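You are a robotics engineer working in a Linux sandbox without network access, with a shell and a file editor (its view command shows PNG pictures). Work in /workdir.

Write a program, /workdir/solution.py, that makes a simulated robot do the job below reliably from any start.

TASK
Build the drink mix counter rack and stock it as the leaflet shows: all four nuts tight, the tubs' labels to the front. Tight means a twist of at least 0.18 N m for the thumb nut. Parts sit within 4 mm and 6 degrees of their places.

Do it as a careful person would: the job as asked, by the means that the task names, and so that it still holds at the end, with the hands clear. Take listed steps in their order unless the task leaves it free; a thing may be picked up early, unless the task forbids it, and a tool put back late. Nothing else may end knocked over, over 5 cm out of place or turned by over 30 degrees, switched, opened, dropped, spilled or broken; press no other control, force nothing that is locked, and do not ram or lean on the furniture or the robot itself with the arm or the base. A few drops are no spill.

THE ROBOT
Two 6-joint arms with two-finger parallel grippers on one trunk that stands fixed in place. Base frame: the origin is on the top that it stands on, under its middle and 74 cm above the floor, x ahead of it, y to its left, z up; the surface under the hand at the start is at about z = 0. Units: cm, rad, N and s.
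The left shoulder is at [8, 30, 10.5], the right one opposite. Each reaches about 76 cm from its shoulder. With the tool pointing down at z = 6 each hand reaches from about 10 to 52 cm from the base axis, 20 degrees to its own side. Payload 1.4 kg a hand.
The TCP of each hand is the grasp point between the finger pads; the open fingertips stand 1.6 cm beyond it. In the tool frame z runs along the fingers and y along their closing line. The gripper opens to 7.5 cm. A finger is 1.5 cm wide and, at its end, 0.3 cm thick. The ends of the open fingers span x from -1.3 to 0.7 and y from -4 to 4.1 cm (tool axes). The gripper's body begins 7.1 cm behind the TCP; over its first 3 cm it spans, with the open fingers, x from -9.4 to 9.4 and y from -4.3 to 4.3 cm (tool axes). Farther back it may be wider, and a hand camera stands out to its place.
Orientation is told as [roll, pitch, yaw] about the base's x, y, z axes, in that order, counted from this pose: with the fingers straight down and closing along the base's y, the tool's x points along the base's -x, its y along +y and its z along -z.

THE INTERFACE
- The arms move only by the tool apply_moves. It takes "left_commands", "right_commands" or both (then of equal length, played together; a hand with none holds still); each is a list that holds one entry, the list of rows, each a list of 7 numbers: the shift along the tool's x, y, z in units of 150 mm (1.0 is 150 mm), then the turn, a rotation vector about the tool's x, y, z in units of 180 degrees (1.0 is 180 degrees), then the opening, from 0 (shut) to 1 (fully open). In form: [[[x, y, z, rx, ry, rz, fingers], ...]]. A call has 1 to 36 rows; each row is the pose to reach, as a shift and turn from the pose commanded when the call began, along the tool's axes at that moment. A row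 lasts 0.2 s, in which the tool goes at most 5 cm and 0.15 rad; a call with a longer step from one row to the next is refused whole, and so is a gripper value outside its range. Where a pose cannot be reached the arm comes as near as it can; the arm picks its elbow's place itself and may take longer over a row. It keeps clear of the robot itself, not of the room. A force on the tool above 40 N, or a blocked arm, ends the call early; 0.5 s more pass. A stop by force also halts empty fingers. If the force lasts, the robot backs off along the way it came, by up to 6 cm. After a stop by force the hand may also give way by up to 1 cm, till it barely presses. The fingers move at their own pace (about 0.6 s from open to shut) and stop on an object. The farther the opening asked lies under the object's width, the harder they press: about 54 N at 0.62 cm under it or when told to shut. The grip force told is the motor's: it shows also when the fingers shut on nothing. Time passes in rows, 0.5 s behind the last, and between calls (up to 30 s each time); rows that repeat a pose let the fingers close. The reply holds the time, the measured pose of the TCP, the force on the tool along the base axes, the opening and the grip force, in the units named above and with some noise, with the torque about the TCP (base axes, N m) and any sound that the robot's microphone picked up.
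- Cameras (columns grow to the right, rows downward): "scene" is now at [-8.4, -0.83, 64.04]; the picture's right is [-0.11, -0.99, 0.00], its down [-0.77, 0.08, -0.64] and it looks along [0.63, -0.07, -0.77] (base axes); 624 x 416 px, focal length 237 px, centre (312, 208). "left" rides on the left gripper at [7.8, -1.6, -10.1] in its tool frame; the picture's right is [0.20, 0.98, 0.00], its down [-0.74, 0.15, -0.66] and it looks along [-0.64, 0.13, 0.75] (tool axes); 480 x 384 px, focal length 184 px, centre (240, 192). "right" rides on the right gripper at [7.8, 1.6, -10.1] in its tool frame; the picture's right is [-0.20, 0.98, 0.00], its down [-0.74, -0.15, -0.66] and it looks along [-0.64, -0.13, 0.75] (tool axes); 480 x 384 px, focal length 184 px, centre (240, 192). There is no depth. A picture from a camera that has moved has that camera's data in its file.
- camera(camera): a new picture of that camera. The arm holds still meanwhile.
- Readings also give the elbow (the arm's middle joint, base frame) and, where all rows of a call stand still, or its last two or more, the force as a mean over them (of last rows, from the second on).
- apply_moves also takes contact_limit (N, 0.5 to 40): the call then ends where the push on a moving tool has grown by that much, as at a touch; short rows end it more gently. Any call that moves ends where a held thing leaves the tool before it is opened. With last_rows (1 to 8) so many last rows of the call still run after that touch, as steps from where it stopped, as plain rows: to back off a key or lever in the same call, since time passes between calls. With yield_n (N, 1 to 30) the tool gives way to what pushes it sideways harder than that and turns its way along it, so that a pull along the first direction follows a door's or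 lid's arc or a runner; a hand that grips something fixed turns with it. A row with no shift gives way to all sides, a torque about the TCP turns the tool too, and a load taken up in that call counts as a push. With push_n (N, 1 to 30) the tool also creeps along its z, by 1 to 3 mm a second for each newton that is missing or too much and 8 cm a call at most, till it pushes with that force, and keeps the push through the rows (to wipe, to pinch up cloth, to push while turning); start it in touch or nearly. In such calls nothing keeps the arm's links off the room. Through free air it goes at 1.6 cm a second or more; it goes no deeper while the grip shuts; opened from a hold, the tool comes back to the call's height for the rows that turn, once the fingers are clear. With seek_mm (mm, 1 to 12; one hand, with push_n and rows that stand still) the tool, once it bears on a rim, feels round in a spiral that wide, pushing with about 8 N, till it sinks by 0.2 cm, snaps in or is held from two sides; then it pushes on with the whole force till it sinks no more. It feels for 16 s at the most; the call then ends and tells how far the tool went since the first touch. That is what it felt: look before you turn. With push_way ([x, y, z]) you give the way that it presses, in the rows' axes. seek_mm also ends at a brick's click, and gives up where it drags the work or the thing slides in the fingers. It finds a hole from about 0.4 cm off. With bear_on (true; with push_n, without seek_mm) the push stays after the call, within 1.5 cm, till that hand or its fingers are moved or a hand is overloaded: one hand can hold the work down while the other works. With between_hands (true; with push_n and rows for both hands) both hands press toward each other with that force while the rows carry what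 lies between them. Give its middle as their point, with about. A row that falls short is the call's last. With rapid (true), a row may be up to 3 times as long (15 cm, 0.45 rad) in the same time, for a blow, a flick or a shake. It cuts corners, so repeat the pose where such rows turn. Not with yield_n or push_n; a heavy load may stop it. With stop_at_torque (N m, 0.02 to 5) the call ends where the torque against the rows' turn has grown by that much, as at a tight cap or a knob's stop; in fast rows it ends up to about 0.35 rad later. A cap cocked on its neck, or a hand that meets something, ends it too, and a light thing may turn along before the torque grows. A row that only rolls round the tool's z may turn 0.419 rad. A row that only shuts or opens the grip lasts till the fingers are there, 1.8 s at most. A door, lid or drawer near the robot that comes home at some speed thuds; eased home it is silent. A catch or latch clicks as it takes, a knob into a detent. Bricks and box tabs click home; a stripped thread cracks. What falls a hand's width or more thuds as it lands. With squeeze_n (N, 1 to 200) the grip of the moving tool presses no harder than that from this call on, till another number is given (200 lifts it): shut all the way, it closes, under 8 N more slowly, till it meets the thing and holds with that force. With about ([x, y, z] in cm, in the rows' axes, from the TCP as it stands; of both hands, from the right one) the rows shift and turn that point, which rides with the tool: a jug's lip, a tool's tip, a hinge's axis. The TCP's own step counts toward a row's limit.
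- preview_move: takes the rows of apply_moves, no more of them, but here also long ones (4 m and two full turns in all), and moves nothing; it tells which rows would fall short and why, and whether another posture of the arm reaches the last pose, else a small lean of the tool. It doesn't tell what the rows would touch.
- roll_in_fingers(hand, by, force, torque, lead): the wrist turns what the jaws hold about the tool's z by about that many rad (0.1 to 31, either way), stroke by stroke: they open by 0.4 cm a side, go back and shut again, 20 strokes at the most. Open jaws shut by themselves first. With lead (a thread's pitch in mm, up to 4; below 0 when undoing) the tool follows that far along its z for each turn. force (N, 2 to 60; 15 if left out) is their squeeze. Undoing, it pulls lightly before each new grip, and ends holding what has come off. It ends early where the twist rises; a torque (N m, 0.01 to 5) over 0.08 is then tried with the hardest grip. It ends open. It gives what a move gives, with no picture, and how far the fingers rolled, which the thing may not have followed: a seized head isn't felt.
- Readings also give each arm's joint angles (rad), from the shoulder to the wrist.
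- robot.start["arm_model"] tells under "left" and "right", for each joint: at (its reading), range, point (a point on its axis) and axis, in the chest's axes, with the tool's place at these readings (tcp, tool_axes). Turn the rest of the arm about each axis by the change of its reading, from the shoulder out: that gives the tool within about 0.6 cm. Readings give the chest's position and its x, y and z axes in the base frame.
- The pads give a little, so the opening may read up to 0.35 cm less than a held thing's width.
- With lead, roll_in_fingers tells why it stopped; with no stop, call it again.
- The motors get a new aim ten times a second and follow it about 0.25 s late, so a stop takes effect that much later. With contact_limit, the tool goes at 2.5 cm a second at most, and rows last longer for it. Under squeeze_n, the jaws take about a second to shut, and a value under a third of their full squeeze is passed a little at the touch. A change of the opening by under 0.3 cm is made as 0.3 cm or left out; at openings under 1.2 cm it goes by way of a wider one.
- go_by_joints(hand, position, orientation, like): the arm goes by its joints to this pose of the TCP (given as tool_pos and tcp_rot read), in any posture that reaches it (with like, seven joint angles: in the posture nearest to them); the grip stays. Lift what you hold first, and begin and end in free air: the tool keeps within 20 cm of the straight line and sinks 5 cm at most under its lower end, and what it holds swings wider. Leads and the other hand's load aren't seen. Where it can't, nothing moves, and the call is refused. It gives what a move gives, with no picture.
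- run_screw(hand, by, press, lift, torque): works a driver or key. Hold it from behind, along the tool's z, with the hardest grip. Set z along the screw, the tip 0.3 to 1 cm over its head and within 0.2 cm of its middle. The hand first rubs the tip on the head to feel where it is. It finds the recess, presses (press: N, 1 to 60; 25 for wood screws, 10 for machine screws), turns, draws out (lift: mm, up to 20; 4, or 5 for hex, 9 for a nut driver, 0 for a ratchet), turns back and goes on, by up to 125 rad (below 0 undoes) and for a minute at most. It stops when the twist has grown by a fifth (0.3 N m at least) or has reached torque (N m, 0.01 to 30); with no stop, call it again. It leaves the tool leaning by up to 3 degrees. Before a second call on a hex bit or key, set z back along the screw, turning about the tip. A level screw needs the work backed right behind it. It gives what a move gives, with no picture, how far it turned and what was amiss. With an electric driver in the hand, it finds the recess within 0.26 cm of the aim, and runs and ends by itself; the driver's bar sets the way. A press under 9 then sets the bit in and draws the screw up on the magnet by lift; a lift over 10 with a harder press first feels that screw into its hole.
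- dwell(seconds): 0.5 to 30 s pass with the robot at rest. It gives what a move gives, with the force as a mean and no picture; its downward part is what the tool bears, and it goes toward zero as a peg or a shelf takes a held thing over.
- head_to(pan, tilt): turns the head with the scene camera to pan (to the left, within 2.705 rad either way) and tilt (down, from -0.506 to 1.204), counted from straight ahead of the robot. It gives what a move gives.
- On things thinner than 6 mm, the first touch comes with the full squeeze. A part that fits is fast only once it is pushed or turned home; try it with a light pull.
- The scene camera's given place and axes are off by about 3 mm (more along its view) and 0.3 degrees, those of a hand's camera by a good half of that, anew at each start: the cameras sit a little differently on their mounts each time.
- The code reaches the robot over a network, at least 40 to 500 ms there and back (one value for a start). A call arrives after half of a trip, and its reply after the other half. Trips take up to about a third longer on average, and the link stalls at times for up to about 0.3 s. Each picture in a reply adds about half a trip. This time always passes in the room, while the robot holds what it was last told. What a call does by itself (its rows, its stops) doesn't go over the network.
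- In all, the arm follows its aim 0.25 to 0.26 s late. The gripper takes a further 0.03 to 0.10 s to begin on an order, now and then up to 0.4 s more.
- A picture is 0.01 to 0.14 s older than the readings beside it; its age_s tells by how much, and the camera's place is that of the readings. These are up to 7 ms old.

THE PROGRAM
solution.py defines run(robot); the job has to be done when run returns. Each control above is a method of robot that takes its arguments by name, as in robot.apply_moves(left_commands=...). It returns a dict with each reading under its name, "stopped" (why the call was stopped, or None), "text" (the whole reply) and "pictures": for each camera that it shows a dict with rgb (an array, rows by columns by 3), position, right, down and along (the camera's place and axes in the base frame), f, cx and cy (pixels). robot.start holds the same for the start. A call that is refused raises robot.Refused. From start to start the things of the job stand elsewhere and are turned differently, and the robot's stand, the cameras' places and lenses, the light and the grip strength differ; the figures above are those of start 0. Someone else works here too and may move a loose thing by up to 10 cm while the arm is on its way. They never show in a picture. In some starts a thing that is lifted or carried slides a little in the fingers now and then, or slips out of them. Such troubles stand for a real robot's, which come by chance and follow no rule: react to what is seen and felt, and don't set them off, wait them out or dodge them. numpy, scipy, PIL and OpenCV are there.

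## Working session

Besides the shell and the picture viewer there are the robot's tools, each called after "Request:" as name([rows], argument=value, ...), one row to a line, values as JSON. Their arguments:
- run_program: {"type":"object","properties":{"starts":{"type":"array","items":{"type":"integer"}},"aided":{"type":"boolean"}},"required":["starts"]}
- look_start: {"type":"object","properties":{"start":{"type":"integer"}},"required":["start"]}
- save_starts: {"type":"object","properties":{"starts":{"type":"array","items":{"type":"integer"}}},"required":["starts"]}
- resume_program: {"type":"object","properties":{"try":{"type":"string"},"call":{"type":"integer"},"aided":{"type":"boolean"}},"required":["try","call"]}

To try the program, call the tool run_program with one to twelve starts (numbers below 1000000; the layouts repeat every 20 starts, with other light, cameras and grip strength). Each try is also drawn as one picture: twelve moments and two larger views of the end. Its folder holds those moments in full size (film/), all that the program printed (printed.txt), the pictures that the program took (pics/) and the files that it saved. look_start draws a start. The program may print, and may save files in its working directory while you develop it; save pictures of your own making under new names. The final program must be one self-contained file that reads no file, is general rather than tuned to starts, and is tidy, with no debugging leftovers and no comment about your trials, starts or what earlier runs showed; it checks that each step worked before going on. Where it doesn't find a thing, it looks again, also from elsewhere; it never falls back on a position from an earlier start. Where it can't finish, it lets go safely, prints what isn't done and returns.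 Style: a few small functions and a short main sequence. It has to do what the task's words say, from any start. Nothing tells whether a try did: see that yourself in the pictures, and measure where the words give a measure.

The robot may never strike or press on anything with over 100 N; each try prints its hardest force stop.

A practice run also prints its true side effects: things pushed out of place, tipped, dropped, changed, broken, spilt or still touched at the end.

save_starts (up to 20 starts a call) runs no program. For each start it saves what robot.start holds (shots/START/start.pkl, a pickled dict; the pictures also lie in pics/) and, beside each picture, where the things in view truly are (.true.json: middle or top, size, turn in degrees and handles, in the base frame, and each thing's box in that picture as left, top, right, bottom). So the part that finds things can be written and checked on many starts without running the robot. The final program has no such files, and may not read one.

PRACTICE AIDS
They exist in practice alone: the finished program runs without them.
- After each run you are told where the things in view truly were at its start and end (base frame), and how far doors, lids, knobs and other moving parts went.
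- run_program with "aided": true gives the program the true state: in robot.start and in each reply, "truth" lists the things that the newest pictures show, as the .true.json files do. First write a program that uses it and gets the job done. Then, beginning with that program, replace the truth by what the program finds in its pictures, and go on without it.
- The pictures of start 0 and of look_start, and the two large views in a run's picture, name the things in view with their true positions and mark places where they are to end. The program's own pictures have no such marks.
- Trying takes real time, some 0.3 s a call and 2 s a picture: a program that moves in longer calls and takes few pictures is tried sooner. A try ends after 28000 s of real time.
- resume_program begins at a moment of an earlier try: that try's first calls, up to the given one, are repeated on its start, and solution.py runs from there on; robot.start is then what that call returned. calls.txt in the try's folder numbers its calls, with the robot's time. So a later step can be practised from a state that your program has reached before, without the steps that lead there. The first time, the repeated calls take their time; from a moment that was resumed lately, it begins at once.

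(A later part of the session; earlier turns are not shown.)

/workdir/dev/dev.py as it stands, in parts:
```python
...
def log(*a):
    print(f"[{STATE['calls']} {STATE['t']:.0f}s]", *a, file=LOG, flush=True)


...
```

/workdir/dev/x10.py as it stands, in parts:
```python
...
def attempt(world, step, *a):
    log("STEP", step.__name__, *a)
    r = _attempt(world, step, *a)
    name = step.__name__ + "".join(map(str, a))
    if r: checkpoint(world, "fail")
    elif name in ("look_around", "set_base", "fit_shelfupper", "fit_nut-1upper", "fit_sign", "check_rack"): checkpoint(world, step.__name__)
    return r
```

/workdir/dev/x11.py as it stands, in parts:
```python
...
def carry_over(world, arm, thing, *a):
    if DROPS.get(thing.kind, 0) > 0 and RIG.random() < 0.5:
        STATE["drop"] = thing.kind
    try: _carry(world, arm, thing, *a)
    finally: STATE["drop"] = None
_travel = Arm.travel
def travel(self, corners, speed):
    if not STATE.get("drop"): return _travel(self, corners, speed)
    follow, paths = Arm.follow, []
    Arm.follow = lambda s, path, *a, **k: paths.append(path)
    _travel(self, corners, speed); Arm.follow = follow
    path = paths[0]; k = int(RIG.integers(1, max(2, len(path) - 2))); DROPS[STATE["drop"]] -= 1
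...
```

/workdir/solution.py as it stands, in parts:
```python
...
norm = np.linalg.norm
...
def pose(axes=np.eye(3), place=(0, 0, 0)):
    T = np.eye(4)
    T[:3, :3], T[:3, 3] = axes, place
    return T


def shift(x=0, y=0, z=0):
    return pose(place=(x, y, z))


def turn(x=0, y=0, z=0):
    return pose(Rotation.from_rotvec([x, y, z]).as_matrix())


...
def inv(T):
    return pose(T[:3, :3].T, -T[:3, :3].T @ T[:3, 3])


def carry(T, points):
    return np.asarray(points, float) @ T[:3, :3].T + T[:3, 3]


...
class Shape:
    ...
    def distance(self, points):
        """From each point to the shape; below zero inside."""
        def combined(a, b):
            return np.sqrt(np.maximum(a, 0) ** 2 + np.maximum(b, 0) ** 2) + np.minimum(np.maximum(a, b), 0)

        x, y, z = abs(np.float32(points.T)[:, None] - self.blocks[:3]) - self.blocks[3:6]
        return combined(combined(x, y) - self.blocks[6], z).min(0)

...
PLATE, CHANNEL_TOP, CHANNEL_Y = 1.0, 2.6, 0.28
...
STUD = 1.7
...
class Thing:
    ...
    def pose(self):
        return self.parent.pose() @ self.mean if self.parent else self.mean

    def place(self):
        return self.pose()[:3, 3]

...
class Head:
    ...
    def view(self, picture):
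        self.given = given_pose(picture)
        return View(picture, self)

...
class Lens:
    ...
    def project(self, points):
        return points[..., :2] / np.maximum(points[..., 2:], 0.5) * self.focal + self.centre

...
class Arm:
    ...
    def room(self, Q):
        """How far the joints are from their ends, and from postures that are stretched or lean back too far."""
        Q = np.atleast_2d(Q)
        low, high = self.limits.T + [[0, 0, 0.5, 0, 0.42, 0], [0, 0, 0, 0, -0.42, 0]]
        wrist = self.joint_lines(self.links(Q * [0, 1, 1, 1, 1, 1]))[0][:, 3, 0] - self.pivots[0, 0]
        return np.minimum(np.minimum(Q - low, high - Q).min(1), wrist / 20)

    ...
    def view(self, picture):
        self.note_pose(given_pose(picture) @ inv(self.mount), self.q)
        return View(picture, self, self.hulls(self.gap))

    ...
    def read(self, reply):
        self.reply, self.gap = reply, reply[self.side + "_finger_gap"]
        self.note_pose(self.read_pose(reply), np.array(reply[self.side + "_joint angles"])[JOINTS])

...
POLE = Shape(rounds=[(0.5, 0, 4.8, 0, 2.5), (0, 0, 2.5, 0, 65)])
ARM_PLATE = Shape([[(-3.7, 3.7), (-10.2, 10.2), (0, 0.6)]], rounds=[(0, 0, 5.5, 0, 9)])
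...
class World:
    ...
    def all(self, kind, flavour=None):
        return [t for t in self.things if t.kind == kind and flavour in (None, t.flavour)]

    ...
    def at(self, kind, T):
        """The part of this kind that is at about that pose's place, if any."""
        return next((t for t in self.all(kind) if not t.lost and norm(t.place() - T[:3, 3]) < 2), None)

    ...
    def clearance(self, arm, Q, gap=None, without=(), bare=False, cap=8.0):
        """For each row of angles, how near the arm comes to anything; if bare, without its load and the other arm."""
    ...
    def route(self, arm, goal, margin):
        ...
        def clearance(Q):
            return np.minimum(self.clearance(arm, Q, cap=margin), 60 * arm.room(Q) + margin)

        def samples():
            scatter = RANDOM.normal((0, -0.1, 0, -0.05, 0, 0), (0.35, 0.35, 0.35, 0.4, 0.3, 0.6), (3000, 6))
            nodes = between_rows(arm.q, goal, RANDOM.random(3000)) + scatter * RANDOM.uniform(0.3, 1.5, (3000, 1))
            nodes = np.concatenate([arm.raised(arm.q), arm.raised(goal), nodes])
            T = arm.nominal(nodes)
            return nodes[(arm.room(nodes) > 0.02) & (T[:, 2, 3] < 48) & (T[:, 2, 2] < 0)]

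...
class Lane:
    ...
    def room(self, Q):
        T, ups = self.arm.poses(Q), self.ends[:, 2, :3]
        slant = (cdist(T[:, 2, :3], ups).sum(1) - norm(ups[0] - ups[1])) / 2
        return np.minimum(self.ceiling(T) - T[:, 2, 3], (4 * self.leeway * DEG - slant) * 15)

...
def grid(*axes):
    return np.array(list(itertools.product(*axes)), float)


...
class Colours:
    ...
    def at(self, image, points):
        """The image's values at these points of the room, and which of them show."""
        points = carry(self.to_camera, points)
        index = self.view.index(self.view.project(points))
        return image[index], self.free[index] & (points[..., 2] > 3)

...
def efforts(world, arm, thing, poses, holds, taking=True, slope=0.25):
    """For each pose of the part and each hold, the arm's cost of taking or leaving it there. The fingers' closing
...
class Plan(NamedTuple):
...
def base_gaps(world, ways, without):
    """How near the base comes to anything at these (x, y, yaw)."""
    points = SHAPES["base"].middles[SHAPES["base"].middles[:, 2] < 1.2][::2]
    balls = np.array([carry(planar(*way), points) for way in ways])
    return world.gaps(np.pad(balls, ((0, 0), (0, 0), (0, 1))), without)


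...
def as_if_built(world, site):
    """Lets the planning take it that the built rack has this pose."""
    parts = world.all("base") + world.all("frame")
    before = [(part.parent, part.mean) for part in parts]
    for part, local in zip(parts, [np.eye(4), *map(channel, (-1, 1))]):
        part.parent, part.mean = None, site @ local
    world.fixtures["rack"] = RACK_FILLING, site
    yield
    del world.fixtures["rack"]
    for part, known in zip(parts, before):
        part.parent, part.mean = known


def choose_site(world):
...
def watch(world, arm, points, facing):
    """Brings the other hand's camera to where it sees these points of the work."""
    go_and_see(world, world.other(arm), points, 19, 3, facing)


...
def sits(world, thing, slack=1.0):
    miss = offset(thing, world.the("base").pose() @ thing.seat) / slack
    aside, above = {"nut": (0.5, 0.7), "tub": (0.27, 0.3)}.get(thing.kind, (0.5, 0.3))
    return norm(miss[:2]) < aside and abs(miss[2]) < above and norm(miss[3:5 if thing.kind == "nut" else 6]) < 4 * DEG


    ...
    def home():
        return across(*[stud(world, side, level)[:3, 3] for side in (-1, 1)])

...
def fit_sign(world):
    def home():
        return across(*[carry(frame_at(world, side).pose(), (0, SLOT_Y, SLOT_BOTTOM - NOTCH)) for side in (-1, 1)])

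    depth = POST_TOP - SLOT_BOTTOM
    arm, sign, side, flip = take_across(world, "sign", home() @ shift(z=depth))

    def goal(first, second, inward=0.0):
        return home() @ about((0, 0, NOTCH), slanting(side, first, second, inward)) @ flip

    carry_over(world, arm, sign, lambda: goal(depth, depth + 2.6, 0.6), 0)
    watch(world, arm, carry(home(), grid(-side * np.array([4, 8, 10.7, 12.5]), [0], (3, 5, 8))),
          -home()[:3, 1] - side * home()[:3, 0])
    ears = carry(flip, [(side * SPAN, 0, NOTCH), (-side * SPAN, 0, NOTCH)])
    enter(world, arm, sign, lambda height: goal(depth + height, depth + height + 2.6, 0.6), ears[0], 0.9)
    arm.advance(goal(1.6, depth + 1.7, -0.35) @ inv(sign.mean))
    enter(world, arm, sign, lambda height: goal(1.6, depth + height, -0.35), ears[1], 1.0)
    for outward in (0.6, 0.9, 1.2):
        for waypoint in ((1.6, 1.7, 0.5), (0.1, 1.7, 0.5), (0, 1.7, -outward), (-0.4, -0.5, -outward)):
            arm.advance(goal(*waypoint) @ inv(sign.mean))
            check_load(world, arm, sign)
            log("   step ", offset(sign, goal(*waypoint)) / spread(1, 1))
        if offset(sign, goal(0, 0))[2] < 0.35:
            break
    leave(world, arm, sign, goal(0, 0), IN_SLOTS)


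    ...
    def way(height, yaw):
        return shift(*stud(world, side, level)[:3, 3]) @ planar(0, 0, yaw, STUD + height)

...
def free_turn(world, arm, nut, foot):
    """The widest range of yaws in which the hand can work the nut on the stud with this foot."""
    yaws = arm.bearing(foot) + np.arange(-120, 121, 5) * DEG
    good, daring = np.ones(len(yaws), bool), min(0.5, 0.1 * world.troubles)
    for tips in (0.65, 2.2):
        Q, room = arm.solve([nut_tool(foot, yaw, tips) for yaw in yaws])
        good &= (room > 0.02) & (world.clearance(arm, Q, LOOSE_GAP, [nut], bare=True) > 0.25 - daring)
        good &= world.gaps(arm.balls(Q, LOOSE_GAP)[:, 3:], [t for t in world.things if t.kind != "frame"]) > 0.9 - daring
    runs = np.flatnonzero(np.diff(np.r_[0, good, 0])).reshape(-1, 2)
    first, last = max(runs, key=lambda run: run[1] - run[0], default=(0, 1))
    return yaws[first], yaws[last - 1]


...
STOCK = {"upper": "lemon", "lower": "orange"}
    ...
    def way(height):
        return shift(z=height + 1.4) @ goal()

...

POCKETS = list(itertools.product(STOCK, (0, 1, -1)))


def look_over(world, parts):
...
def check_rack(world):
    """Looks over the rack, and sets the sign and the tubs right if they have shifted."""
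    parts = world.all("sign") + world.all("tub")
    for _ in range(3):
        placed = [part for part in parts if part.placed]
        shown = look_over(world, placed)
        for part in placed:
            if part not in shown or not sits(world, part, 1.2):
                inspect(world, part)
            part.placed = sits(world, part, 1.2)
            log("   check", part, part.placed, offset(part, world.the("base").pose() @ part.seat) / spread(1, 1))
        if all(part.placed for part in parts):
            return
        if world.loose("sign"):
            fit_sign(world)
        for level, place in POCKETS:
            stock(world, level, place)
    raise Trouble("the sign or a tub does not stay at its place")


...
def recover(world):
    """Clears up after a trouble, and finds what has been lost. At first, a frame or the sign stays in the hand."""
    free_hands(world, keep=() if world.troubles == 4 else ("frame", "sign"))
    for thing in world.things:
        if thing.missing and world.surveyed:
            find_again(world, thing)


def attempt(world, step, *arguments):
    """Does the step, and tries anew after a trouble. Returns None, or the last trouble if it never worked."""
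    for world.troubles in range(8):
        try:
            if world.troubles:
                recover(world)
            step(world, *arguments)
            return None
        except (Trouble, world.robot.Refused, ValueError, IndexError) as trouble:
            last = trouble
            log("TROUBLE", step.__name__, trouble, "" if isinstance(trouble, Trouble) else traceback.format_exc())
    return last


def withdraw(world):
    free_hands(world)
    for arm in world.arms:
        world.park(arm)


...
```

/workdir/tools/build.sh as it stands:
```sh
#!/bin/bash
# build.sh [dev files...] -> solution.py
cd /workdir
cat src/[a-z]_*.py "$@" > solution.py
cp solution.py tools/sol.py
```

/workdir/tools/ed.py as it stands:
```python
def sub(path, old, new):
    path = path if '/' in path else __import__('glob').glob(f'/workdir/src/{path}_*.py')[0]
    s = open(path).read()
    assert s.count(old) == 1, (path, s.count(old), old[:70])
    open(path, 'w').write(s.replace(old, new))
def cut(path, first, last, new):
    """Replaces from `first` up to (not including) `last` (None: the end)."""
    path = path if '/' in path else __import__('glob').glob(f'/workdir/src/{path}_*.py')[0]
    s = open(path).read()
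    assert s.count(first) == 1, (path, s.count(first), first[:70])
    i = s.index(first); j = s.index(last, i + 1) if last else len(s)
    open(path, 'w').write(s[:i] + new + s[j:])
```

```bash
cd /workdir; cat src/b_belief.py; sed -n 1,200p src/e_find.py
```

```text
# ---------------------------------------------------------------- what is known, and how well

class Belief:
    """The filter's covariance. Each member keeps its own mean, and has `slots`, `mean` and `nudge`."""

    def __init__(self):
        self.cov = np.zeros((0, 0))
        self.members = []

    def join(self, member, sigma):
        first = len(self.cov)
        self.cov = np.pad(self.cov, (0, len(sigma)))
        self.members.append(member)
        slots = np.arange(first, len(self.cov))
        self.loosen(slots, sigma)
        return slots

    def loosen(self, slots, sigma, keep=1.0):
        self.cov[slots] *= np.reshape(keep, (-1, 1))
        self.cov[:, slots] *= keep
        self.cov[slots, slots] += np.square(sigma)

    def means(self):
        return [member.mean for member in self.members]

    def set_means(self, means, change=None):
        for member, mean in zip(self.members, means):
            member.mean = mean
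            if change is not None:
                member.nudge(change[member.slots])

    def measure(self, H, surprise, sigma):
        gain = self.cov @ H.T @ np.linalg.inv(H @ self.cov @ H.T + np.diag(np.square(sigma)))
        self.set_means(self.means(), gain @ surprise)
        self.shrink(gain @ H @ self.cov)

    def shrink(self, amount):
        self.cov -= (amount + amount.T) / 2


class Thing:
    """A part, whose pose is kept in its parent's frame: the table's (None), a hand's or another part's."""

    def __init__(self, belief, kind, local, play, parent=None, flavour=None):
        self.belief, self.kind, self.flavour, self.parent = belief, kind, flavour, parent
        self.shape, self.mean, self.play = SHAPES[kind], local, play
        self.slots = belief.join(self, play)
        self.placed, self.missing, self.confirmed = False, True, False
        self.clues, self.seat, self.ruled_out = 0.0, None, []

    def __str__(self):
        return f"{self.flavour} {self.kind}" if self.flavour else self.kind

    @property
    def lost(self):
        return self.missing or isinstance(self.parent, Thing) and self.parent.lost

    def nudge(self, change):
        if change.any():
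            self.mean = self.mean @ from_twist(change)

    def pose(self):
        return self.parent.pose() @ self.mean if self.parent else self.mean

    def place(self):
        return self.pose()[:3, 3]

    def jacobian(self):
        J = self.parent.jacobian() if self.parent else np.zeros((6, len(self.belief.cov)))
        J[:, self.slots] += adjoint(self.pose())
        return J

    def relative_jacobian(self, other):
        """How this part's twist against another member, in its own axes, hangs on the filter's state."""
        return adjoint(inv(self.pose())) @ (self.jacobian() - (other.jacobian() if other else 0))

    def doubt(self):
        """How unsure its place in its parent is, in cm."""
        variances = np.diag(self.belief.cov)[self.slots]
        return np.sqrt(variances[:3].sum() + variances[3:].sum() * self.shape.radius ** 2 * (not self.shape.round))

    def rides_on(self, other):
        return self is other or isinstance(self.parent, Thing) and self.parent.rides_on(other) or self.parent is other

    def attach(self, parent):
        change = np.eye(len(self.belief.cov))
        change[self.slots] = self.relative_jacobian(parent)
        self.belief.cov = change @ self.belief.cov @ change.T
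        self.mean = inv(parent.pose()) @ self.pose() if parent else self.pose()
        self.parent = parent

    def clasp(self, arm, grasp, play):
        """The fingers have shut on it, which centres it between them and squares its flat faces."""
        self.attach(arm)
        self.play = play
        self.loosen(play)
        H = np.zeros((6, len(self.belief.cov)))
        H[:, self.slots] = adjoint(inv(grasp))
        rows = [1] if self.shape.round else [1, 3, 5]
        self.belief.measure(H[rows], -to_twist(self.mean @ grasp)[rows], spread(0.05, 0.5)[rows])

    def loosen(self, sigma):
        """It may have moved: about its own origin, or if it is held, about the fingers' pads with z upright."""
        root = np.diag(sigma)
        if isinstance(self.parent, Arm):
            up = self.parent.pose()[2]
            root = adjoint(inv(self.mean) @ turn(y=np.arctan2(up[0], up[2]))) @ root
        self.belief.cov[np.ix_(self.slots, self.slots)] += root @ root.T

    def put(self, parent, local, sigma):
        """Forgets where it was."""
        self.parent, self.mean = parent, local
        self.belief.loosen(self.slots, sigma, keep=0.0)

    def pin(self, local, sigma):
        """Tells the filter where it must lie; a sigma may be huge where nothing is known."""
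        H = np.zeros((6, len(self.belief.cov)))
        H[:, self.slots] = np.eye(6)
        self.belief.measure(H, to_twist(inv(self.mean) @ local), sigma)

    def rest_on(self, floor):
        """Tells the filter that its lowest edge lies on a floor of that height; a frame may lean on something."""
        points = carry(self.pose(), self.shape.middles)
        lowest = points[points[:, 2].argmin()]
        H = np.r_[0, 0, 1, lowest[1], -lowest[0], 0] @ self.jacobian()
        self.belief.measure(H[None], [floor - lowest[2]], [0.1 if self.shape.round else 1.0])


class Head:
    """The scene camera, a little off its given pose."""
    side = "scene"

    def __init__(self, belief):
        self.belief, self.mean, self.given = belief, np.zeros(6), np.eye(4)
        self.slots = belief.join(self, spread((0.3, 0.3, 0.5), 0.3))

    def nudge(self, change):
        self.mean = self.mean + change

    def view(self, picture):
        self.given = given_pose(picture)
        return View(picture, self)

    def camera_pose(self):
        return self.given @ from_twist(self.mean)

    def camera_jacobian(self):
        J = np.zeros((6, len(self.belief.cov)))
        J[:, self.slots] = adjoint(self.camera_pose())
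        return J


# ---------------------------------------------------------------- pictures

FITS = 0.55


def given_pose(picture):
    axes = Rotation.from_matrix(np.array([picture["right"], picture["down"], picture["along"]]).T)
    return pose(axes.as_matrix(), picture["position"])


class Lens:
    def __init__(self, picture):
        self.focal = picture["f"]
        self.centre = np.array([picture["cx"], picture["cy"]]) - 0.5
        self.height, self.width = picture["rgb"].shape[:2]

    def project(self, points):
        return points[..., :2] / np.maximum(points[..., 2:], 0.5) * self.focal + self.centre

    def rays(self, pixels):
        pixels = np.atleast_2d(pixels)
        return np.c_[(pixels - self.centre) / self.focal, np.ones(len(pixels))]

    def index(self, pixels):
        whole = np.rint(pixels).astype(int)
        return np.clip(whole[..., 1], 0, self.height - 1), np.clip(whole[..., 0], 0, self.width - 1)

    def open_part(self, hulls=(), brush=7):
        """A mask of the picture without its border and without the hulls (points in the camera's frame)."""
        mask = np.zeros((self.height, self.width), np.uint8)
        for hull in hulls:
            cv2.fillConvexPoly(mask, cv2.convexHull(np.rint(self.project(hull)).astype(np.int32)), 1)
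        mask = cv2.dilate(mask, np.ones((brush, brush)))
        mask[:3] = mask[-3:] = mask[:, :3] = mask[:, -3:] = 1
        return mask == 0


class View(Lens):
    """A picture, ready for looking up edges."""
    BINS = 12

    def __init__(self, picture, owner, hulls=()):
        super().__init__(picture)
        self.owner, self.free, self.rgb = owner, self.open_part(hulls), picture["rgb"]
        self.smooth = cv2.GaussianBlur(self.rgb.astype(np.float32), (0, 0), 0.6)
        gain = 19 / (cv2.GaussianBlur(self.smooth.mean(2), (0, 0), 4)[..., None] + 50)
        self.slope_x, self.slope_y = cv2.Sobel(self.smooth, -1, 1, 0) * gain, cv2.Sobel(self.smooth, -1, 0, 1) * gain
        self.edge_maps = None

    def edge_distance(self, pixels, tangents):
        """How far each pixel lies from an edge that runs along its tangent."""
        if self.edge_maps is None:
            x, y = self.slope_x, self.slope_y
            xx, xy, yy = (cv2.GaussianBlur((a * b).mean(2), (0, 0), 0.7) for a, b in ((x, x), (x, y), (y, y)))
            angle, size = np.arctan2(2 * xy, xx - yy) / 2, 10 * np.sqrt(np.hypot(xx - yy, 2 * xy))
            edges = cv2.Canny((size * np.cos(angle)).astype(np.int16), (size * np.sin(angle)).astype(np.int16),
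                              30, 60, L2gradient=True) > 0
            alike = [edges & self.free & (abs(np.sin(angle - k * np.pi / self.BINS)) < 0.25) for k in range(self.BINS)]
            self.edge_maps = np.array([cv2.distanceTransform(np.uint8(~e), cv2.DIST_L2, 3) for e in alike])
        bins = np.rint(np.arctan2(tangents[..., 0], -tangents[..., 1]) * self.BINS / np.pi).astype(int) % self.BINS
        return self.edge_maps[(bins, *self.index(pixels))]

    def mismatch(self, pixels, tangents, cap):
        """From 0 to 1: how badly each set of edge pieces (the last axis) fits the picture."""
        cost = np.minimum(self.edge_distance(pixels, tangents) / cap, 1)
        return np.where(self.free[self.index(pixels)], cost, 0.65).mean(-1)

    def nearest_edges(self, pixels, tangents, reach):
        """For each edge piece: its normal, the way along that to an edge of the picture, and a weight."""
        normals = np.c_[-tangents[:, 1], tangents[:, 0]] / norm(tangents, axis=1)[:, None]
        steps = np.arange(-reach - 0.5, reach + 0.6, 0.5)
        probes = (pixels[:, None, None] + steps[:, None, None] * normals[:, None, None]
                  + np.array([[-0.75], [-0.25], [0.25], [0.75]]) * tangents[:, None, None])
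        probes = probes.astype(np.float32).reshape(len(pixels), -1, 2)
        slope = sum(cv2.remap(part, probes, None, cv2.INTER_CUBIC) * normals[:, k, None, None]
                    for k, part in enumerate((self.slope_x, self.slope_y)))
        size = np.sqrt((slope.reshape(len(pixels), -1, 4, 3).mean(2) ** 2).mean(2))
        before, at, after = size[:, :-2], size[:, 1:-1], size[:, 2:]
        merit = (at > before) * (at >= after) * (at > 2.5) * at / (at + 12) * np.exp(-1.5 * (steps[1:-1] / reach) ** 2)
        best = np.arange(len(pixels)), merit.argmax(1)
        found = merit[best] > 0
        bend = np.minimum(before[best] - 2 * at[best] + after[best], -1e-6)
        way = steps[best[1] + 1] + 0.25 * (before[best] - after[best]) / bend
        return normals, way * found, found * at[best] / (at[best] + 8)


def hidden(eye, points, solids, balls):
    """Which points lie behind one of the solids (shape, pose) or balls (x, y, z, radius)."""
    rays = points - eye
    length = norm(rays, axis=1)
    centres = np.r_[balls[:, :3], np.reshape([carry(T, shape.centre) for shape, T in solids], (-1, 3))] - eye
    radii = np.r_[balls[:, 3], [shape.radius for shape, _ in solids]]
    along = np.clip(rays @ centres.T / length[:, None], 0, length[:, None])
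    pierced = (centres ** 2).sum(1) - 2 * along * (rays @ centres.T) / length[:, None] + along ** 2 < radii ** 2
    result = pierced[:, :len(balls)].any(1)
    for (shape, T), near in zip(solids, pierced[:, len(balls):].T):
        near = near & ~result
        if near.any():
            result[near] = shape.hides(carry(inv(T), eye), carry(inv(T), points[near]))
    return result


class Sighting:
    """The edge pieces of one part that a view should show."""

    def __init__(self, view, thing, solids, balls):
        self.view, self.thing = view, thing
        T, eye = thing.pose(), view.owner.camera_pose()[:3, 3]
        self.middles, self.halves = thing.shape.edges(carry(inv(T), eye))
        self.update()
        shown = view.free[view.index(self.pixels)] & (self.points[:, 2] > 3) & (norm(self.tangents, axis=1) > 0.4)
        if shown.any():
            shown[shown] = ~hidden(eye, carry(T, self.middles[shown]), solids, balls)
        self.middles, self.halves, self.count = self.middles[shown], self.halves[shown], shown.sum()
        self.update()
        self.quality, self.fits = 0.0, False

    def update(self):
        """Projects the pieces, and finds how their pixels go with a twist of the part."""
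        M = inv(self.view.owner.camera_pose()) @ self.thing.pose()
        self.points = carry(M, self.middles)
        self.pixels = self.view.project(self.points)
        self.tangents = self.view.project(carry(M, self.middles + self.halves)) - self.pixels
        depth = np.maximum(self.points[:, 2], 0.5)[:, None, None]
        by_shift = (M[:2, :3] - self.points[:, :2, None] / depth * M[2, :3]) * self.view.focal / depth
        self.flow = np.concatenate([by_shift, np.cross(self.middles[:, None], by_shift)], axis=2)

    def by_state(self):
        return adjoint(inv(self.thing.pose())) @ (self.thing.jacobian() - self.view.owner.camera_jacobian())

    def plain(self):
        """Whether enough of the part shows, and near enough, to tell where it has gone."""
        return self.count > 0.3 * len(self.thing.shape.middles) and norm(self.points, axis=1).mean() < 45

    def evidence(self):
        """How much strong edge of the picture the part explains, for its size: about 1 if it is right."""
        self.update()
        _, way, weight = self.view.nearest_edges(self.pixels, self.tangents, 1.5)
        lengths = norm(self.tangents, axis=1) * norm(self.points, axis=1) / self.view.focal
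        return (weight * np.exp(-4 * way ** 2) - 0.25) @ lengths / self.thing.shape.radius

    def slop(self):
        """The error that all pieces share, however many there are."""
        cm = 0.005 + 0.25 * norm(self.points, axis=1).mean() / self.view.focal
        return spread(cm, cm / self.thing.shape.radius / DEG)

    def doubt(self):
        """The expected error of the projection, in pixels."""
        H = self.by_state()
        return np.sqrt(np.einsum("nij,jk,nik->n", self.flow, H @ self.thing.belief.cov @ H.T, self.flow).mean())


def anneal(cost, samples, sigma, cap, rounds=7, crowd=1500):
    """Narrows the samples down to the one of least cost(samples, cap); cap is in pixels and shrinks."""
    for k in range(rounds):
        best = samples[np.argsort(cost(samples, max(2.5, cap * 0.72 ** k)))[:crowd // 40]]
        noise = RANDOM.normal(size=(crowd, len(sigma))) * sigma * 0.35 * 0.66 ** k
        samples = np.r_[best, best[RANDOM.integers(len(best), size=crowd)] + noise]
    return best[0]


def coarse_fit(belief, sightings):
    """The likely change of state that lays the sightings best on the picture's edges."""
    view, H = sightings[0].view, np.vstack([s.by_state() for s in sightings])
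    values, vectors = np.linalg.eigh(H @ belief.cov @ H.T)
    useful = values > 1e-10
    root = vectors[:, useful] * np.sqrt(values[useful])
    flow = np.concatenate([s.flow @ root[6 * k:6 * k + 6] for k, s in enumerate(sightings)])
    some = RANDOM.permutation(len(flow))[:160]
    pixels, tangents = (np.concatenate([getattr(s, name) for s in sightings])[some] for name in ("pixels", "tangents"))
    left, sizes, right = np.linalg.svd(flow[some].reshape(-1, root.shape[1]), full_matrices=False)
    modes = (left * sizes)[:, :7].T

    def cost(z, cap):
        return view.mismatch(pixels + (z @ modes).reshape(len(z), -1, 2), tangents, cap) + 0.003 * (z ** 2).sum(1)

    sigma = np.ones(len(modes))
    z = anneal(cost, RANDOM.normal(size=(5000, len(modes))) * 1.3, sigma, min(14, 2 + sizes[0] / np.sqrt(len(some))))
    return belief.cov @ H.T @ (vectors[:, useful] / np.sqrt(values[useful])) @ right[:7].T @ z


def fit(belief, sight, things, needed=FITS):
    """Updates the filter by the edges of these things, if they show where they may be. `sight` makes a Sighting."""
    before, change = belief.means(), np.zeros(len(belief.cov))
    sightings = [s for s in map(sight, things) if s.count >= 10]
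    if sightings and np.mean([s.doubt() for s in sightings]) > 1.3:
        change = coarse_fit(belief, sightings)
    for stage, reach in enumerate((3, 3, 2, 2, 1.5, 1.5)):
        belief.set_means(before, change)
        if stage in (0, 3):
            sightings = [s for s in map(sight, things) if s.count >= 10]
        if not sightings:
            break
        for s in sightings:
            s.update()
        H = np.vstack([s.by_state() for s in sightings])
        slop = np.diag(np.concatenate([s.slop() for s in sightings]) ** 2)
        prior, so_far = H @ belief.cov @ H.T + slop, H @ change
        edges = [s.view.nearest_edges(s.pixels, s.tangents, reach) for s in sightings]
        step = np.zeros(len(H))
        for _ in range(4):
            information, pull = np.zeros_like(prior), np.zeros(len(H))
            for k, (s, (normals, way, weight)) in enumerate(zip(sightings, edges)):
                own, J = slice(6 * k, 6 * k + 6), np.einsum("ni,nij->nj", normals, s.flow)
                miss = way - J @ step[own]
                s.quality = np.mean((weight > 0) & (abs(miss) < 0.8))
                weight = 1.5 * weight / (1 + (miss / (0.3 * reach)) ** 2) * (stage < 3 or s.quality > 0.9 * needed)
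                information[own, own], pull[own] = J.T * weight @ J, J.T * weight @ way
            blend = np.linalg.inv(np.eye(len(H)) + information @ prior)
            force = blend @ (pull + information @ so_far)
            step = prior @ force - so_far
        change = belief.cov @ H.T @ force
    if sum(s.count for s in sightings if s.quality >= needed) > 0.4 * sum(s.count for s in sightings):
        belief.set_means(before, change)
        belief.shrink(belief.cov @ H.T @ blend @ information @ H @ belief.cov)
        for s in sightings:
            s.fits = s.quality >= needed
    else:
        belief.set_means(before)
    return {s.thing: s for s in sightings}


# ---------------------------------------------------------------- finding the parts

def grid(*axes):
    return np.array(list(itertools.product(*axes)), float)


def ring(radius, z, count=8):
    return np.array([(radius * np.cos(a), radius * np.sin(a), z) for a in np.arange(count) * 2 * np.pi / count])


# Ranges of log(red / green), log(blue / green), log(green) and of a hue that tells yellow from orange, each counted
# from the table's.
TINTS = {"grey": ((-0.2, -0.03), (0.07, 0.4), (-0.15, 0.9)), "dark": ((-0.3, 0), (0.05, 0.45), (-3, -0.1)),
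         "white": ((-0.12, 0.03), (0.04, 0.3), (0.2, 1.2)), "teal": ((-2, -0.2), (-0.1, 0.4), (-1.5, 0.3)),
         "brass": ((0.02, 0.4), (-3, -0.35), (-1.3, 0.8)),
         "lemon": ((-0.12, 0.3), (-3, -0.3), (-0.6, 1), (-1, 0.01)),
         "orange": ((0.1, 0.9), (-3, -0.3), (-1.2, 0.8), (0.01, 1))}
IN_HOLDER = [("frame", shift(5.2, 0, PLATE)), ("frame", shift(0, 0, PLATE)), ("sign", planar(-5.2, 0, np.pi / 2, PLATE))]
PLAY_IN_SLOT = {"frame": spread((0.1, 0.15, 0.03), (0.2, 1.2, 0.5)), "sign": spread((0.4, 0.1, 0.03), (2, 0.2, 0.4))}
# For each kind: a tint, points that show it, and their weight. Points of negative weight must not show it.
# A round part is taken to have its -y toward the camera.
PATCHES = {
    "base": [("grey", grid((-8, -4, 0, 4, 8), (-8, -4, 0, 4, 8.5), [PLATE]), 0.6),
             ("dark", grid((-SPAN, SPAN), range(-7, 9, 3), [1.8]), 0.4),
             ("grey", grid((-8, -4, 0, 4, 8), (-11.5, 12), [PLATE]), -0.3)],
    "holder": [("teal", grid([-5.2], range(-11, 12, 2), (3.5, 7.5)), 0.5),
               ("dark", np.r_[grid((0, 5.2), [7.6], range(4, 20, 3)), grid((0, 5.2), range(-7, 8, 3), [3])], 0.5)],
    "shelf": [("white", grid(np.linspace(-11.7, 11.7, 9), (-1.7, 0, 1.7), [0.6]), 1),
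              ("white", np.r_[grid((-10.5, 0, 10.5), (-4, 4), [0.4]), grid((-14, 14), (-2, 0, 2), [0.4])], -0.7)],
    **{flavour: [(flavour, grid((-1.3, 0, 1.3), [-1.9], (4.8, 5.3, 5.8)), 0.7), (flavour, ring(1.3, TUB_HEIGHT), 0.3),
                 (flavour, grid((-3.2, 3.2), (-1, 1), (4, 6)), -0.5)] for flavour in ("lemon", "orange")},
    "nut": [("brass", ring(0.8, 1.3), 1), ("brass", ring(2.4, 1), -0.8)],
    "frame": [("dark", np.r_[grid([0], range(-7, 9, 3), [0.9]), grid([0], [7.6], range(3, 19, 3)),
                             grid([0], [0.2], (3, 6, 9)), [(0, -7, 2.7), (0, -3, 2.7), (0, 4, 9.3)]], 1),
              ("dark", np.r_[grid([0], [4], (4, 6, 13, 17)), grid([0], (-4, 10.5), (7, 10))], -0.5)],
}
LOOSE = {"base": [None], "holder": [None], "shelf": [None] * 2, "tub": ["lemon", "orange"] * 3, "nut": [None] * 4}
FARTHEST = {"base": 50, "holder": 56, "shelf": 52, "tub": 66, "nut": 54, "frame": 60, "sign": 60}
CONVINCING = {"base": 1.1, "holder": 1.25, "shelf": 1.05, "tub": 1.25, "nut": 1.6, "frame": 1.25}
TABLE = grid(np.arange(-3, 71, 0.6), np.arange(-60, 58, 0.6), [0])


class Colours:
    """A view's colours, counted from those of the table, and where the arms hide it. Known parts have no tint."""

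    def __init__(self, world, view, known=()):
        self.view, self.to_camera = view, inv(view.owner.camera_pose())
        hulls = [carry(self.to_camera @ thing.pose(), thing.shape.middles) for thing in known]
        self.unexplained = view.open_part([hull for hull in hulls if hull[:, 2].min() > 3], 3)
        arms = np.uint8(~view.free)
        for ball in world.balls_in(view):
            centre = carry(self.to_camera, ball[:3])
            if centre[2] > ball[3]:
                cv2.circle(arms, np.int32(view.project(centre)), int(view.focal * ball[3] / centre[2]), 1, -1)
        self.free = arms == 0
        red, green, blue = np.log(view.smooth + 6).transpose(2, 0, 1)
        self.logs = np.dstack([red - green, blue - green, green, red - green + 0.2 * (blue - green)])
        values, shown = self.at(self.logs, grid(range(0, 52), range(-40, 40), [0]))
        if shown.any():
            self.logs -= np.median(values[shown], axis=0)

    def at(self, image, points):
        """The image's values at these points of the room, and which of them show."""
        points = carry(self.to_camera, points)
        index = self.view.index(self.view.project(points))
        return image[index], self.free[index] & (points[..., 2] > 3)

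    def tint(self, name):
        low, high = np.array(TINTS[name]).T
        logs = self.logs[..., :len(low)]
        return cv2.GaussianBlur(np.float32(((logs > low) & (logs < high)).all(2) & self.unexplained), (0, 0), 0.7)

    def outline_fits(self, shape, poses):
        """From 0 to 1: how well the shape's edges lie on the picture's at each of these poses."""
        poses, fits = self.to_camera @ poses, np.zeros(len(poses))
        eyes = -np.einsum("nij,ni->nj", poses[:, :3, :3], poses[:, :3, 3])
        sides = np.round(1.5 * eyes / norm(eyes, axis=1, keepdims=True)) @ (1, 5, 25)
        for group in (sides == side for side in np.unique(sides)):
            eye = eyes[group].mean(0)
            middles, halves = shape.edges(eye)
            some = RANDOM.permutation(np.flatnonzero(~shape.hides(eye, middles)))[:80]
            points, ends = (carry_each(poses[group], p[some]) for p in (middles, middles + halves))
            pixels, cap = self.view.project(points), self.view.focal * (0.5 if shape.round else 1) / norm(points, axis=2)
            fits[group] = 1 - self.view.mismatch(pixels, self.view.project(ends) - pixels, cap + 1)
        return fits

    def poses_to_try(self, thing, places, rest):
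        if thing.shape.round and abs(rest[2, 2]) > 0.99:
            x, y, _ = (self.view.owner.camera_pose()[:3, 3] - places).T
            yaws = np.arctan2(x, -y)
        else:
            if thing.kind != "nut":
                places = places[np.unique(np.round(places / 1.3), axis=0, return_index=True)[1]]
            yaws = np.arange(0, 180 if thing.kind in ("base", "shelf") else 360, 15 if thing.shape.round else 7.5) * DEG
            places, yaws = np.repeat(places, len(yaws), 0), np.tile(yaws, len(places))
        poses = planar_each(*places.T[:2], yaws) @ resting(thing.shape, rest)
        poses[:, 2, 3] += places[:, 2]
        return poses

    def likely_poses(self, thing, places, rest):
        """The poses at these places that suit the part best by colour and outline, with their colour's score."""
        poses, scores = self.poses_to_try(thing, places, rest), 0
        for name, points, weight in PATCHES[thing.flavour or thing.kind]:
            values, shown = self.at(self.tint(name), carry_each(poses, points))
            scores += weight * np.where(shown, values, 0.3).mean(1)
        best = np.argsort(-scores)[:min(8000, (scores > 0.3).sum())]
        poses, scores = poses[best], scores[best]
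        merits, marks = scores + 1.5 * self.outline_fits(thing.shape, poses), carry_each(poses, grid([0], [0], (0, 5)))
        for _ in range(10 if upright(rest) else 5):
            if merits.any():
                best = merits.argmax()
                yield poses[best], scores[best]
                merits[norm(marks - marks[best], axis=2).max(1) < 2.5] = 0

    def front_shows(self, base):
        """Above zero if the orange edge lies where the base's front is taken to be."""
        redness = []
        for side in (-1, 1):
            points = grid(range(-11, 12), side * np.arange(9.1, 10, 0.2), [0.7]).reshape(23, -1, 3)
            values, shown = self.at(self.logs[..., 0] - 0.3 * self.logs[..., 1], carry(base.pose(), points))
            redness.append(np.median(np.where(shown, values, 0.1).max(1)))
        return redness[0] - redness[1]


def free_places(world, thing, within, anyhow):
    """Where the part may lie: on the table, or if it may have fallen anyhow, on the other parts' floors too."""
    others = [t for t in world.things if not t.lost and not t.rides_on(thing)]
    floors = [carry(t.pose(), grid(*map(np.arange, t.shape.low[0, :2], t.shape.high[0, :2], (0.6, 0.6)),
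                                   set(t.shape.high[:2, 2])))
              for t in others if anyhow and t.kind in ("base", "holder", "shelf")]
    places = np.concatenate([TABLE, *floors])
    places = places[norm(places[:, :2] - thing.place()[:2], axis=1) < within]
    places = places[places[:, 0] < FARTHEST[thing.kind] + 12 * anyhow]
    places = places[(world.right_end - 6 < places[:, 1]) & (places[:, 1] < world.left_end + 6)]
    for place in thing.ruled_out:
        places = places[norm(places[:, :2] - place[:2], axis=1) > 2]
    for other in others:
        places = places[other.shape.distance(carry(inv(other.pose()), places + [0, 0, 1])) > 0.9]
    if "leaflet" in world.fixtures:
        x, y, _ = (places - world.fixtures["leaflet"][1][:3, 3]).T
        places = places[(x < 1.5) | (abs(y) > 21)]
    return places


def is_apart(world, thing):
    """Whether the part lies clear of the others of its kind."""
    core = carry(thing.pose(), (thing.shape.points + thing.shape.centre) / 2)
    return all(t is thing or t.lost or t.shape.distance(carry(inv(t.pose()), core)).min() > 0.2 for t in world.all(thing.kind))


def search(world, view, thing, within=np.inf, needed=FITS, anyhow=False):
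    """Looks for a loose part at most that far from its last place; anyhow: it may have fallen. Tells if it was found."""
    places = free_places(world, thing, within, anyhow)
    rests = RESTS[thing.kind] + LEANING.get(thing.kind, []) if anyhow else RESTS[thing.kind][:1]
    alike = ("nut", "tub", "holder") if thing.kind == "nut" else ("nut", "tub")
    known = [t for t in world.things if anyhow and t.kind in alike and t is not thing and not t.lost]
    colours, sight, belief = Colours(world, view, known), world.sight(view), world.belief
    group, last = [t for t in world.things if t.rides_on(thing)], thing.pose()
    before, results = (belief.means(), belief.cov.copy(), thing.parent, thing.missing), []
    for guess, score in [found for rest in rests if len(places) for found in colours.likely_poses(thing, places, rest)]:
        if results and score < max(results)[0] - 1.1 - 2 * anyhow:
            continue
        if thing.kind == "base" and guess[:2, 0] @ last[:2, 0] < 0:
            guess = guess @ turn(z=np.pi)
        thing.put(None, guess, ON_TABLE * [2, 2, 1, 1, 1, 2.5] if upright(guess) else TUMBLED)
        thing.missing = False
        if not upright(guess):
            thing.rest_on(carry(guess, thing.shape.middles)[:, 2].min())
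        seen = fit(belief, sight, group, needed).get(thing)
        merit = score + seen.quality + anyhow * seen.evidence() if seen and seen.fits and seen.count > 25 else 0
        if merit > CONVINCING[thing.kind] + 0.2 * anyhow and is_apart(world, thing):
            merit += 0.05 * upright(guess) - 0.01 * anyhow * norm(guess[:2, 3] - last[:2, 3])
            results.append((merit, len(results), belief.means(), belief.cov))
        belief.set_means(before[0])
        belief.cov, thing.parent, thing.missing = before[1].copy(), *before[2:]
    if results:
        *_, means, belief.cov = max(results)
        belief.set_means(means)
        back = inv(thing.mean) @ last
        thing.mean = thing.mean @ turn(z=thing.shape.round * np.arctan2(back[1, 0] - back[0, 1], back[0, 0] + back[1, 1]))
        thing.parent, thing.missing, thing.placed, thing.confirmed, thing.clues = None, False, False, False, 0.0
        thing.play = ON_TABLE if upright(thing.pose()) else TUMBLED
    return bool(results)


def survey(world, things, anyhow=False):
    """Searches for these parts with the scene camera, also turning the head. Returns those not found."""
    pan, tilt = world.robot.start["head pan, tilt"] + RANDOM.normal(size=2) * 0.1 * (world.troubles > 0)
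    for more_pan, more_tilt in ((0, 0), (-0.4, -0.1), (0.4, 0)):
        world.robot.head_to(pan=pan + more_pan, tilt=min(tilt + more_tilt, 1.2))
        view = world.view(world.head)
        world.study(view)
        things = [thing for thing in things if not search(world, view, thing, anyhow=anyhow)]
        if not things:
            break
    return things
```

```bash
cd /workdir; cat /tmp/dry1.txt; awk 'length>120 && !/^ *log\(/ {print FILENAME":"FNR": "$0}' src/*.py | cut -c1-175; grep -n "log(" src/*.py | grep -v "np.log\|of log" | wc -l; cat dev/x10.py | head -50
```

```text
src/d_world.py:26:         self.fixtures = {"pole": (POLE, np.eye(4))} | {arm.side: (ARM_PLATE, shift(*arm.pivots[0, :2])) for arm in self.arms}
src/d_world.py:130:         """The corners of a way to these motor angles, round everything that is in the way. A load goes low and level."""
src/d_world.py:142:             finder = WayFinder(arm.q, goal, JOINT_LEVERS, lambda Q: np.minimum(clearance(Q), lane.room(Q) + margin), margin)
src/e_find.py:20: IN_HOLDER = [("frame", shift(5.2, 0, PLATE)), ("frame", shift(0, 0, PLATE)), ("sign", planar(-5.2, 0, np.pi / 2, PLATE))]
src/e_find.py:85:             pixels, cap = self.view.project(points), self.view.focal * (0.5 if shape.round else 1) / norm(points, axis=2)
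src/e_find.py:150:     return all(t is thing or t.lost or t.shape.distance(carry(inv(t.pose()), core)).min() > 0.2 for t in world.all(thing.kind))
src/e_find.py:154:     """Looks for a loose part at most that far from its last place; anyhow: it may have fallen. Tells if it was found."""
src/e_find.py:182:         thing.mean = thing.mean @ turn(z=thing.shape.round * np.arctan2(back[1, 0] - back[0, 1], back[0, 0] + back[1, 1]))
src/e_find.py:215:     paleness = colours.at(colours.logs[..., 1:3].sum(2), grid(xs, middle + np.arange(-18, 19), [0]))[0].reshape(len(xs), -1)
src/f_handle.py:69:     return [place for place in grid((16, 42), (20, 38, 0, -20, -40), [0]) if world.right_end < place[1] < world.left_end]
src/f_handle.py:216:     """What it costs the arm to go to these tool poses, and to lift or draw back from them. After troubles it dares more."""
src/f_handle.py:319:     onward = np.array([(efforts(world, arm, thing, ends, holds, False) + end_costs[:, None]).min(0) for arm in world.arms])
src/g_steps.py:99:     spared = sum(base_gaps(world, sites, [t for t in world.things if t is not shelf]) > 3 for shelf in world.all("shelf"))
src/h_build.py:145:     watch(world, arm, carry(home(), grid(-side * np.array([4, 8, 10.7, 12.5]), (-2.8, 0, 2.8), [STUD + 1])), -home()[:3, 1])
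src/i_nuts.py:34:         good &= world.gaps(arm.balls(Q, LOOSE_GAP)[:, 3:], [t for t in world.things if t.kind != "frame"]) > 0.9 - daring
src/i_nuts.py:91:             turns, firm = turns + max(went / (2 * np.pi), 0.05), firm + 1 if twisted and (not firm or went < 0.8) else twisted
16


_World_init = World.__init__
def _init(self, robot):
    _World_init(self, Spy(robot))
World.__init__ = _init
_attempt = attempt
def attempt(world, step, *a):
    log("STEP", step.__name__, *a)
    r = _attempt(world, step, *a)
    name = step.__name__ + "".join(map(str, a))
    if r: checkpoint(world, "fail")
    elif name in ("look_around", "set_base", "fit_shelfupper", "fit_nut-1upper", "fit_sign", "check_rack"): checkpoint(world, step.__name__)
    return r
```

```bash
cd /workdir; python3 - <<'E'
exec(open('tools/ed.py').read())
sub('d','''        self.fixtures = {"pole": (POLE, np.eye(4))} | {arm.side: (ARM_PLATE, shift(*arm.pivots[0, :2])) for arm in self.arms}
''','''        self.fixtures = {arm.side: (ARM_PLATE, shift(*arm.pivots[0, :2])) for arm in self.arms}
        self.fixtures["pole"] = POLE, np.eye(4)
''')
sub('d','''"""The corners of a way to these motor angles, round everything that is in the way. A load goes low and level."""''',
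 '''"""The corners of a free way to these motor angles, or None. A load goes low and level."""''')
sub('d','''        def samples():
            scatter''','''        def clearance_in_lane(Q):
            return np.minimum(clearance(Q), lane.room(Q) + margin)

        def samples():
            scatter''')
sub('d','''JOINT_LEVERS, lambda Q: np.minimum(clearance(Q), lane.room(Q) + margin), margin)''','''JOINT_LEVERS, clearance_in_lane, margin)''')
sub('e','''shift(0, 0, PLATE)), ("sign"''','''shift(0, 0, PLATE)),
             ("sign"''')
sub('e','''            pixels, cap = self.view.project(points), self.view.focal * (0.5 if shape.round else 1) / norm(points, axis=2)
''','''            pixels = self.view.project(points)
            cap = self.view.focal * (0.5 if shape.round else 1) / norm(points, axis=2)
''')
sub('e','''    return all(t is thing or t.lost or t.shape.distance(carry(inv(t.pose()), core)).min() > 0.2 for t in world.all(thing.kind))
''','''    others = [t for t in world.all(thing.kind) if t is not thing and not t.lost]
    return all(t.shape.distance(carry(inv(t.pose()), core)).min() > 0.2 for t in others)
''')
sub('e','''"""Looks for a loose part at most that far from its last place; anyhow: it may have fallen. Tells if it was found."""''',
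 '''"""Tells if a loose part is found at most that far from its last place. With anyhow, it may have fallen."""''')
sub('e','''        thing.mean = thing.mean @ turn(z=thing.shape.round * np.arctan2(back[1, 0] - back[0, 1], back[0, 0] + back[1, 1]))
''','''        if thing.shape.round:
            thing.mean = thing.mean @ turn(z=np.arctan2(back[1, 0] - back[0, 1], back[0, 0] + back[1, 1]))
''')
sub('e','''    paleness = colours.at(colours.logs[..., 1:3].sum(2), grid(xs, middle + np.arange(-18, 19), [0]))[0].reshape(len(xs), -1)
''','''    strip = grid(xs, middle + np.arange(-18, 19), [0]).reshape(len(xs), -1, 3)
    paleness = colours.at(colours.logs[..., 1:3].sum(2), strip)[0]
''')
sub('f','''    return [place for place in grid((16, 42), (20, 38, 0, -20, -40), [0]) if world.right_end < place[1] < world.left_end]
''','''    places = grid((16, 42), (20, 38, 0, -20, -40), [0])
    return [place for place in places if world.right_end < place[1] < world.left_end]
''')
sub('f','''"""What it costs the arm to go to these tool poses, and to lift or draw back from them. After troubles it dares more."""''',
 '''"""The arm's cost of going to these tool poses and of lifting or drawing back. After troubles it dares more."""''')
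sub('f','''    onward = np.array([(efforts(world, arm, thing, ends, holds, False) + end_costs[:, None]).min(0) for arm in world.arms])
''','''    leaving = np.array([efforts(world, arm, thing, ends, holds, False) for arm in world.arms])
    onward = (leaving + end_costs[:, None]).min(1)
''')
sub('g','''    spared = sum(base_gaps(world, sites, [t for t in world.things if t is not shelf]) > 3 for shelf in world.all("shelf"))
''','''    spared = sum(base_gaps(world, sites, [t for t in world.things if t is not shelf]) > 3
                 for shelf in world.all("shelf"))
''')
sub('g','''    yield
    del world.fixtures["rack"]
    for part, known in zip(parts, before):
        part.parent, part.mean = known
''','''    try:
        yield
    finally:
        del world.fixtures["rack"]
        for part, known in zip(parts, before):
            part.parent, part.mean = known
''')
sub('h','''    watch(world, arm, carry(home(), grid(-side * np.array([4, 8, 10.7, 12.5]), (-2.8, 0, 2.8), [STUD + 1])), -home()[:3, 1])
''','''    far_end = grid(-side * np.array([4, 8, 10.7, 12.5]), (-2.8, 0, 2.8), [STUD + 1])
    watch(world, arm, carry(home(), far_end), -home()[:3, 1])
''')
sub('h','''    watch(world, arm, carry(home(), grid(-side * np.array([4, 8, 10.7, 12.5]), [0], (3, 5, 8))),
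          -home()[:3, 1] - side * home()[:3, 0])
''','''    far_end = grid(-side * np.array([4, 8, 10.7, 12.5]), [0], (3, 5, 8))
    watch(world, arm, carry(home(), far_end), -home()[:3, 1] - side * home()[:3, 0])
''')
sub('i','''    good, daring = np.ones(len(yaws), bool), min(0.5, 0.1 * world.troubles)
''','''    good, daring = np.ones(len(yaws), bool), min(0.5, 0.1 * world.troubles)
    all_but_frames = [t for t in world.things if t.kind != "frame"]
''')
sub('i','''[t for t in world.things if t.kind != "frame"]) > 0.9''','''all_but_frames) > 0.9''')
sub('i','''            turns, firm = turns + max(went / (2 * np.pi), 0.05), firm + 1 if twisted and (not firm or went < 0.8) else twisted
''','''            turns += max(went / (2 * np.pi), 0.05)
            firm = firm + 1 if twisted and went < 0.8 else int(twisted)
''')
cut('k','''def attempt(''','''def withdraw(''','''def attempt(world, step, *arguments):
    """Does the step, and tries anew after a trouble. Returns None, or the last trouble if it never worked."""
    for troubles in range(8):
        world.troubles = troubles
        try:
            if troubles:
                recover(world)
            step(world, *arguments)
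            return None
        except Exception as trouble:
            last = trouble
            print(f"A trouble in {step.__name__}: {trouble}.")
            log("TROUBLE", step.__name__, trouble, "" if isinstance(trouble, Trouble) else traceback.format_exc())
    return last


''')
sub('k','''if part not in shown or not sits(world, part, 1.2):''','''if part not in shown or not sits(world, part, SLACK):''')
sub('k','''part.placed = sits(world, part, 1.2)''','''part.placed = sits(world, part, SLACK)''')
sub('k','''POCKETS = list(itertools.product(STOCK, (0, 1, -1)))
''','''POCKETS = list(itertools.product(STOCK, (0, 1, -1)))
SLACK = 1.15
''')
E
cat > tools/final.sh <<'E'
#!/bin/bash
cd /workdir
cat src/[a-z]_*.py | grep -v '^ *log(' > solution.py
python3 -c "compile(open('solution.py').read(),'s','exec')"; grep -n "log(\|traceback" solution.py | grep -v "np.log\|of log"; awk 'length>120' solution.py; wc -l solution.py
E
chmod +x tools/final.sh; tools/final.sh; cp solution.py /tmp/final_a.py; tools/build.sh dev/dev.py dev/x10.py; sleep 200; cat /tmp/dry1.txt; ps aux | grep dry.py | head
```

```text
2693 solution.py
1 cpu 72 rows 902s [21. -6.] -99 semD 60 12.0 3.1 0 True fr fr sh sh nu:90 nu:100 nu:55 nu:50 si st st stm st st stm ch wi
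   0 ['lower', 0] TROUBLE no viewpoint
   0 ['lower', -1] TROUBLE no viewpoint
0 cpu 94 rows 938s [19. -0.] -89 semmmmD 60 11.0 3.6 0 True fr fr sh sh nu:85 nu:90 nu:55 nu:55 si st st st st! st st! ch wi
   2 ['lower', -1] TROUBLE no viewpoint
2 cpu 74 rows 989s [19. -1.] -88 semmmDD 70 9.0 2.8 0 True fr fr sh sh nu:85 nu:95 nu:55 nu:60 si st st stm st st stm! ch wi
   3 ['lower', -1] TROUBLE no viewpoint
3 cpu 86 rows 978s [20. -1.] -90 semmmmD 60 7.0 3.1 0 True fr fr sh sh nu:80 nu:95 nu:50 nu:55 si st st st st st st! ch wi
4 cpu 79 rows 910s [21. -6.] -100 semmmD 60 15.0 2.6 0 True fr fr sh sh nu:85 nu:100 nu:55 nu:50 si st st st st st st ch wi
5 cpu 80 rows 1100s [21. -6.] -101 semmmDDmD 60 13.0 1.1 0 True fr fr sh sh nu:90 nu:95 nu:55 nu:45 si st st stm st st stm ch wi
agent    14833  0.0  0.0   3660  2412 ?        S    01:19   0:00 xargs -P 2 -I{} sh -c timeout 280 python3 tools/dry.py {} 2>&1 | grep -v ^checkpoint | tail -n 8 | grep -v "^missing" | cut -c1-220
agent    15029  0.0  0.1   5260  4164 ?        S    01:23   0:00 sh -c timeout 280 python3 tools/dry.py 6 2>&1 | grep -v ^checkpoint | tail -n 8 | grep -v "^missing" | cut -c1-220
agent    15030  0.0  0.0   7696  3256 ?        S    01:23   0:00 timeout 280 python3 tools/dry.py 6
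agent    15036  0.0  0.1   5260  4192 ?        S    01:23   0:00 sh -c timeout 280 python3 tools/dry.py 7 2>&1 | grep -v ^checkpoint | tail -n 8 | grep -v "^missing" | cut -c1-220
agent    15037  0.0  0.0   7696  3248 ?        S    01:23   0:00 timeout 280 python3 tools/dry.py 7
agent    15046  0.0  0.0   4320  2684 ?        S    01:24   0:00 grep dry.py
```

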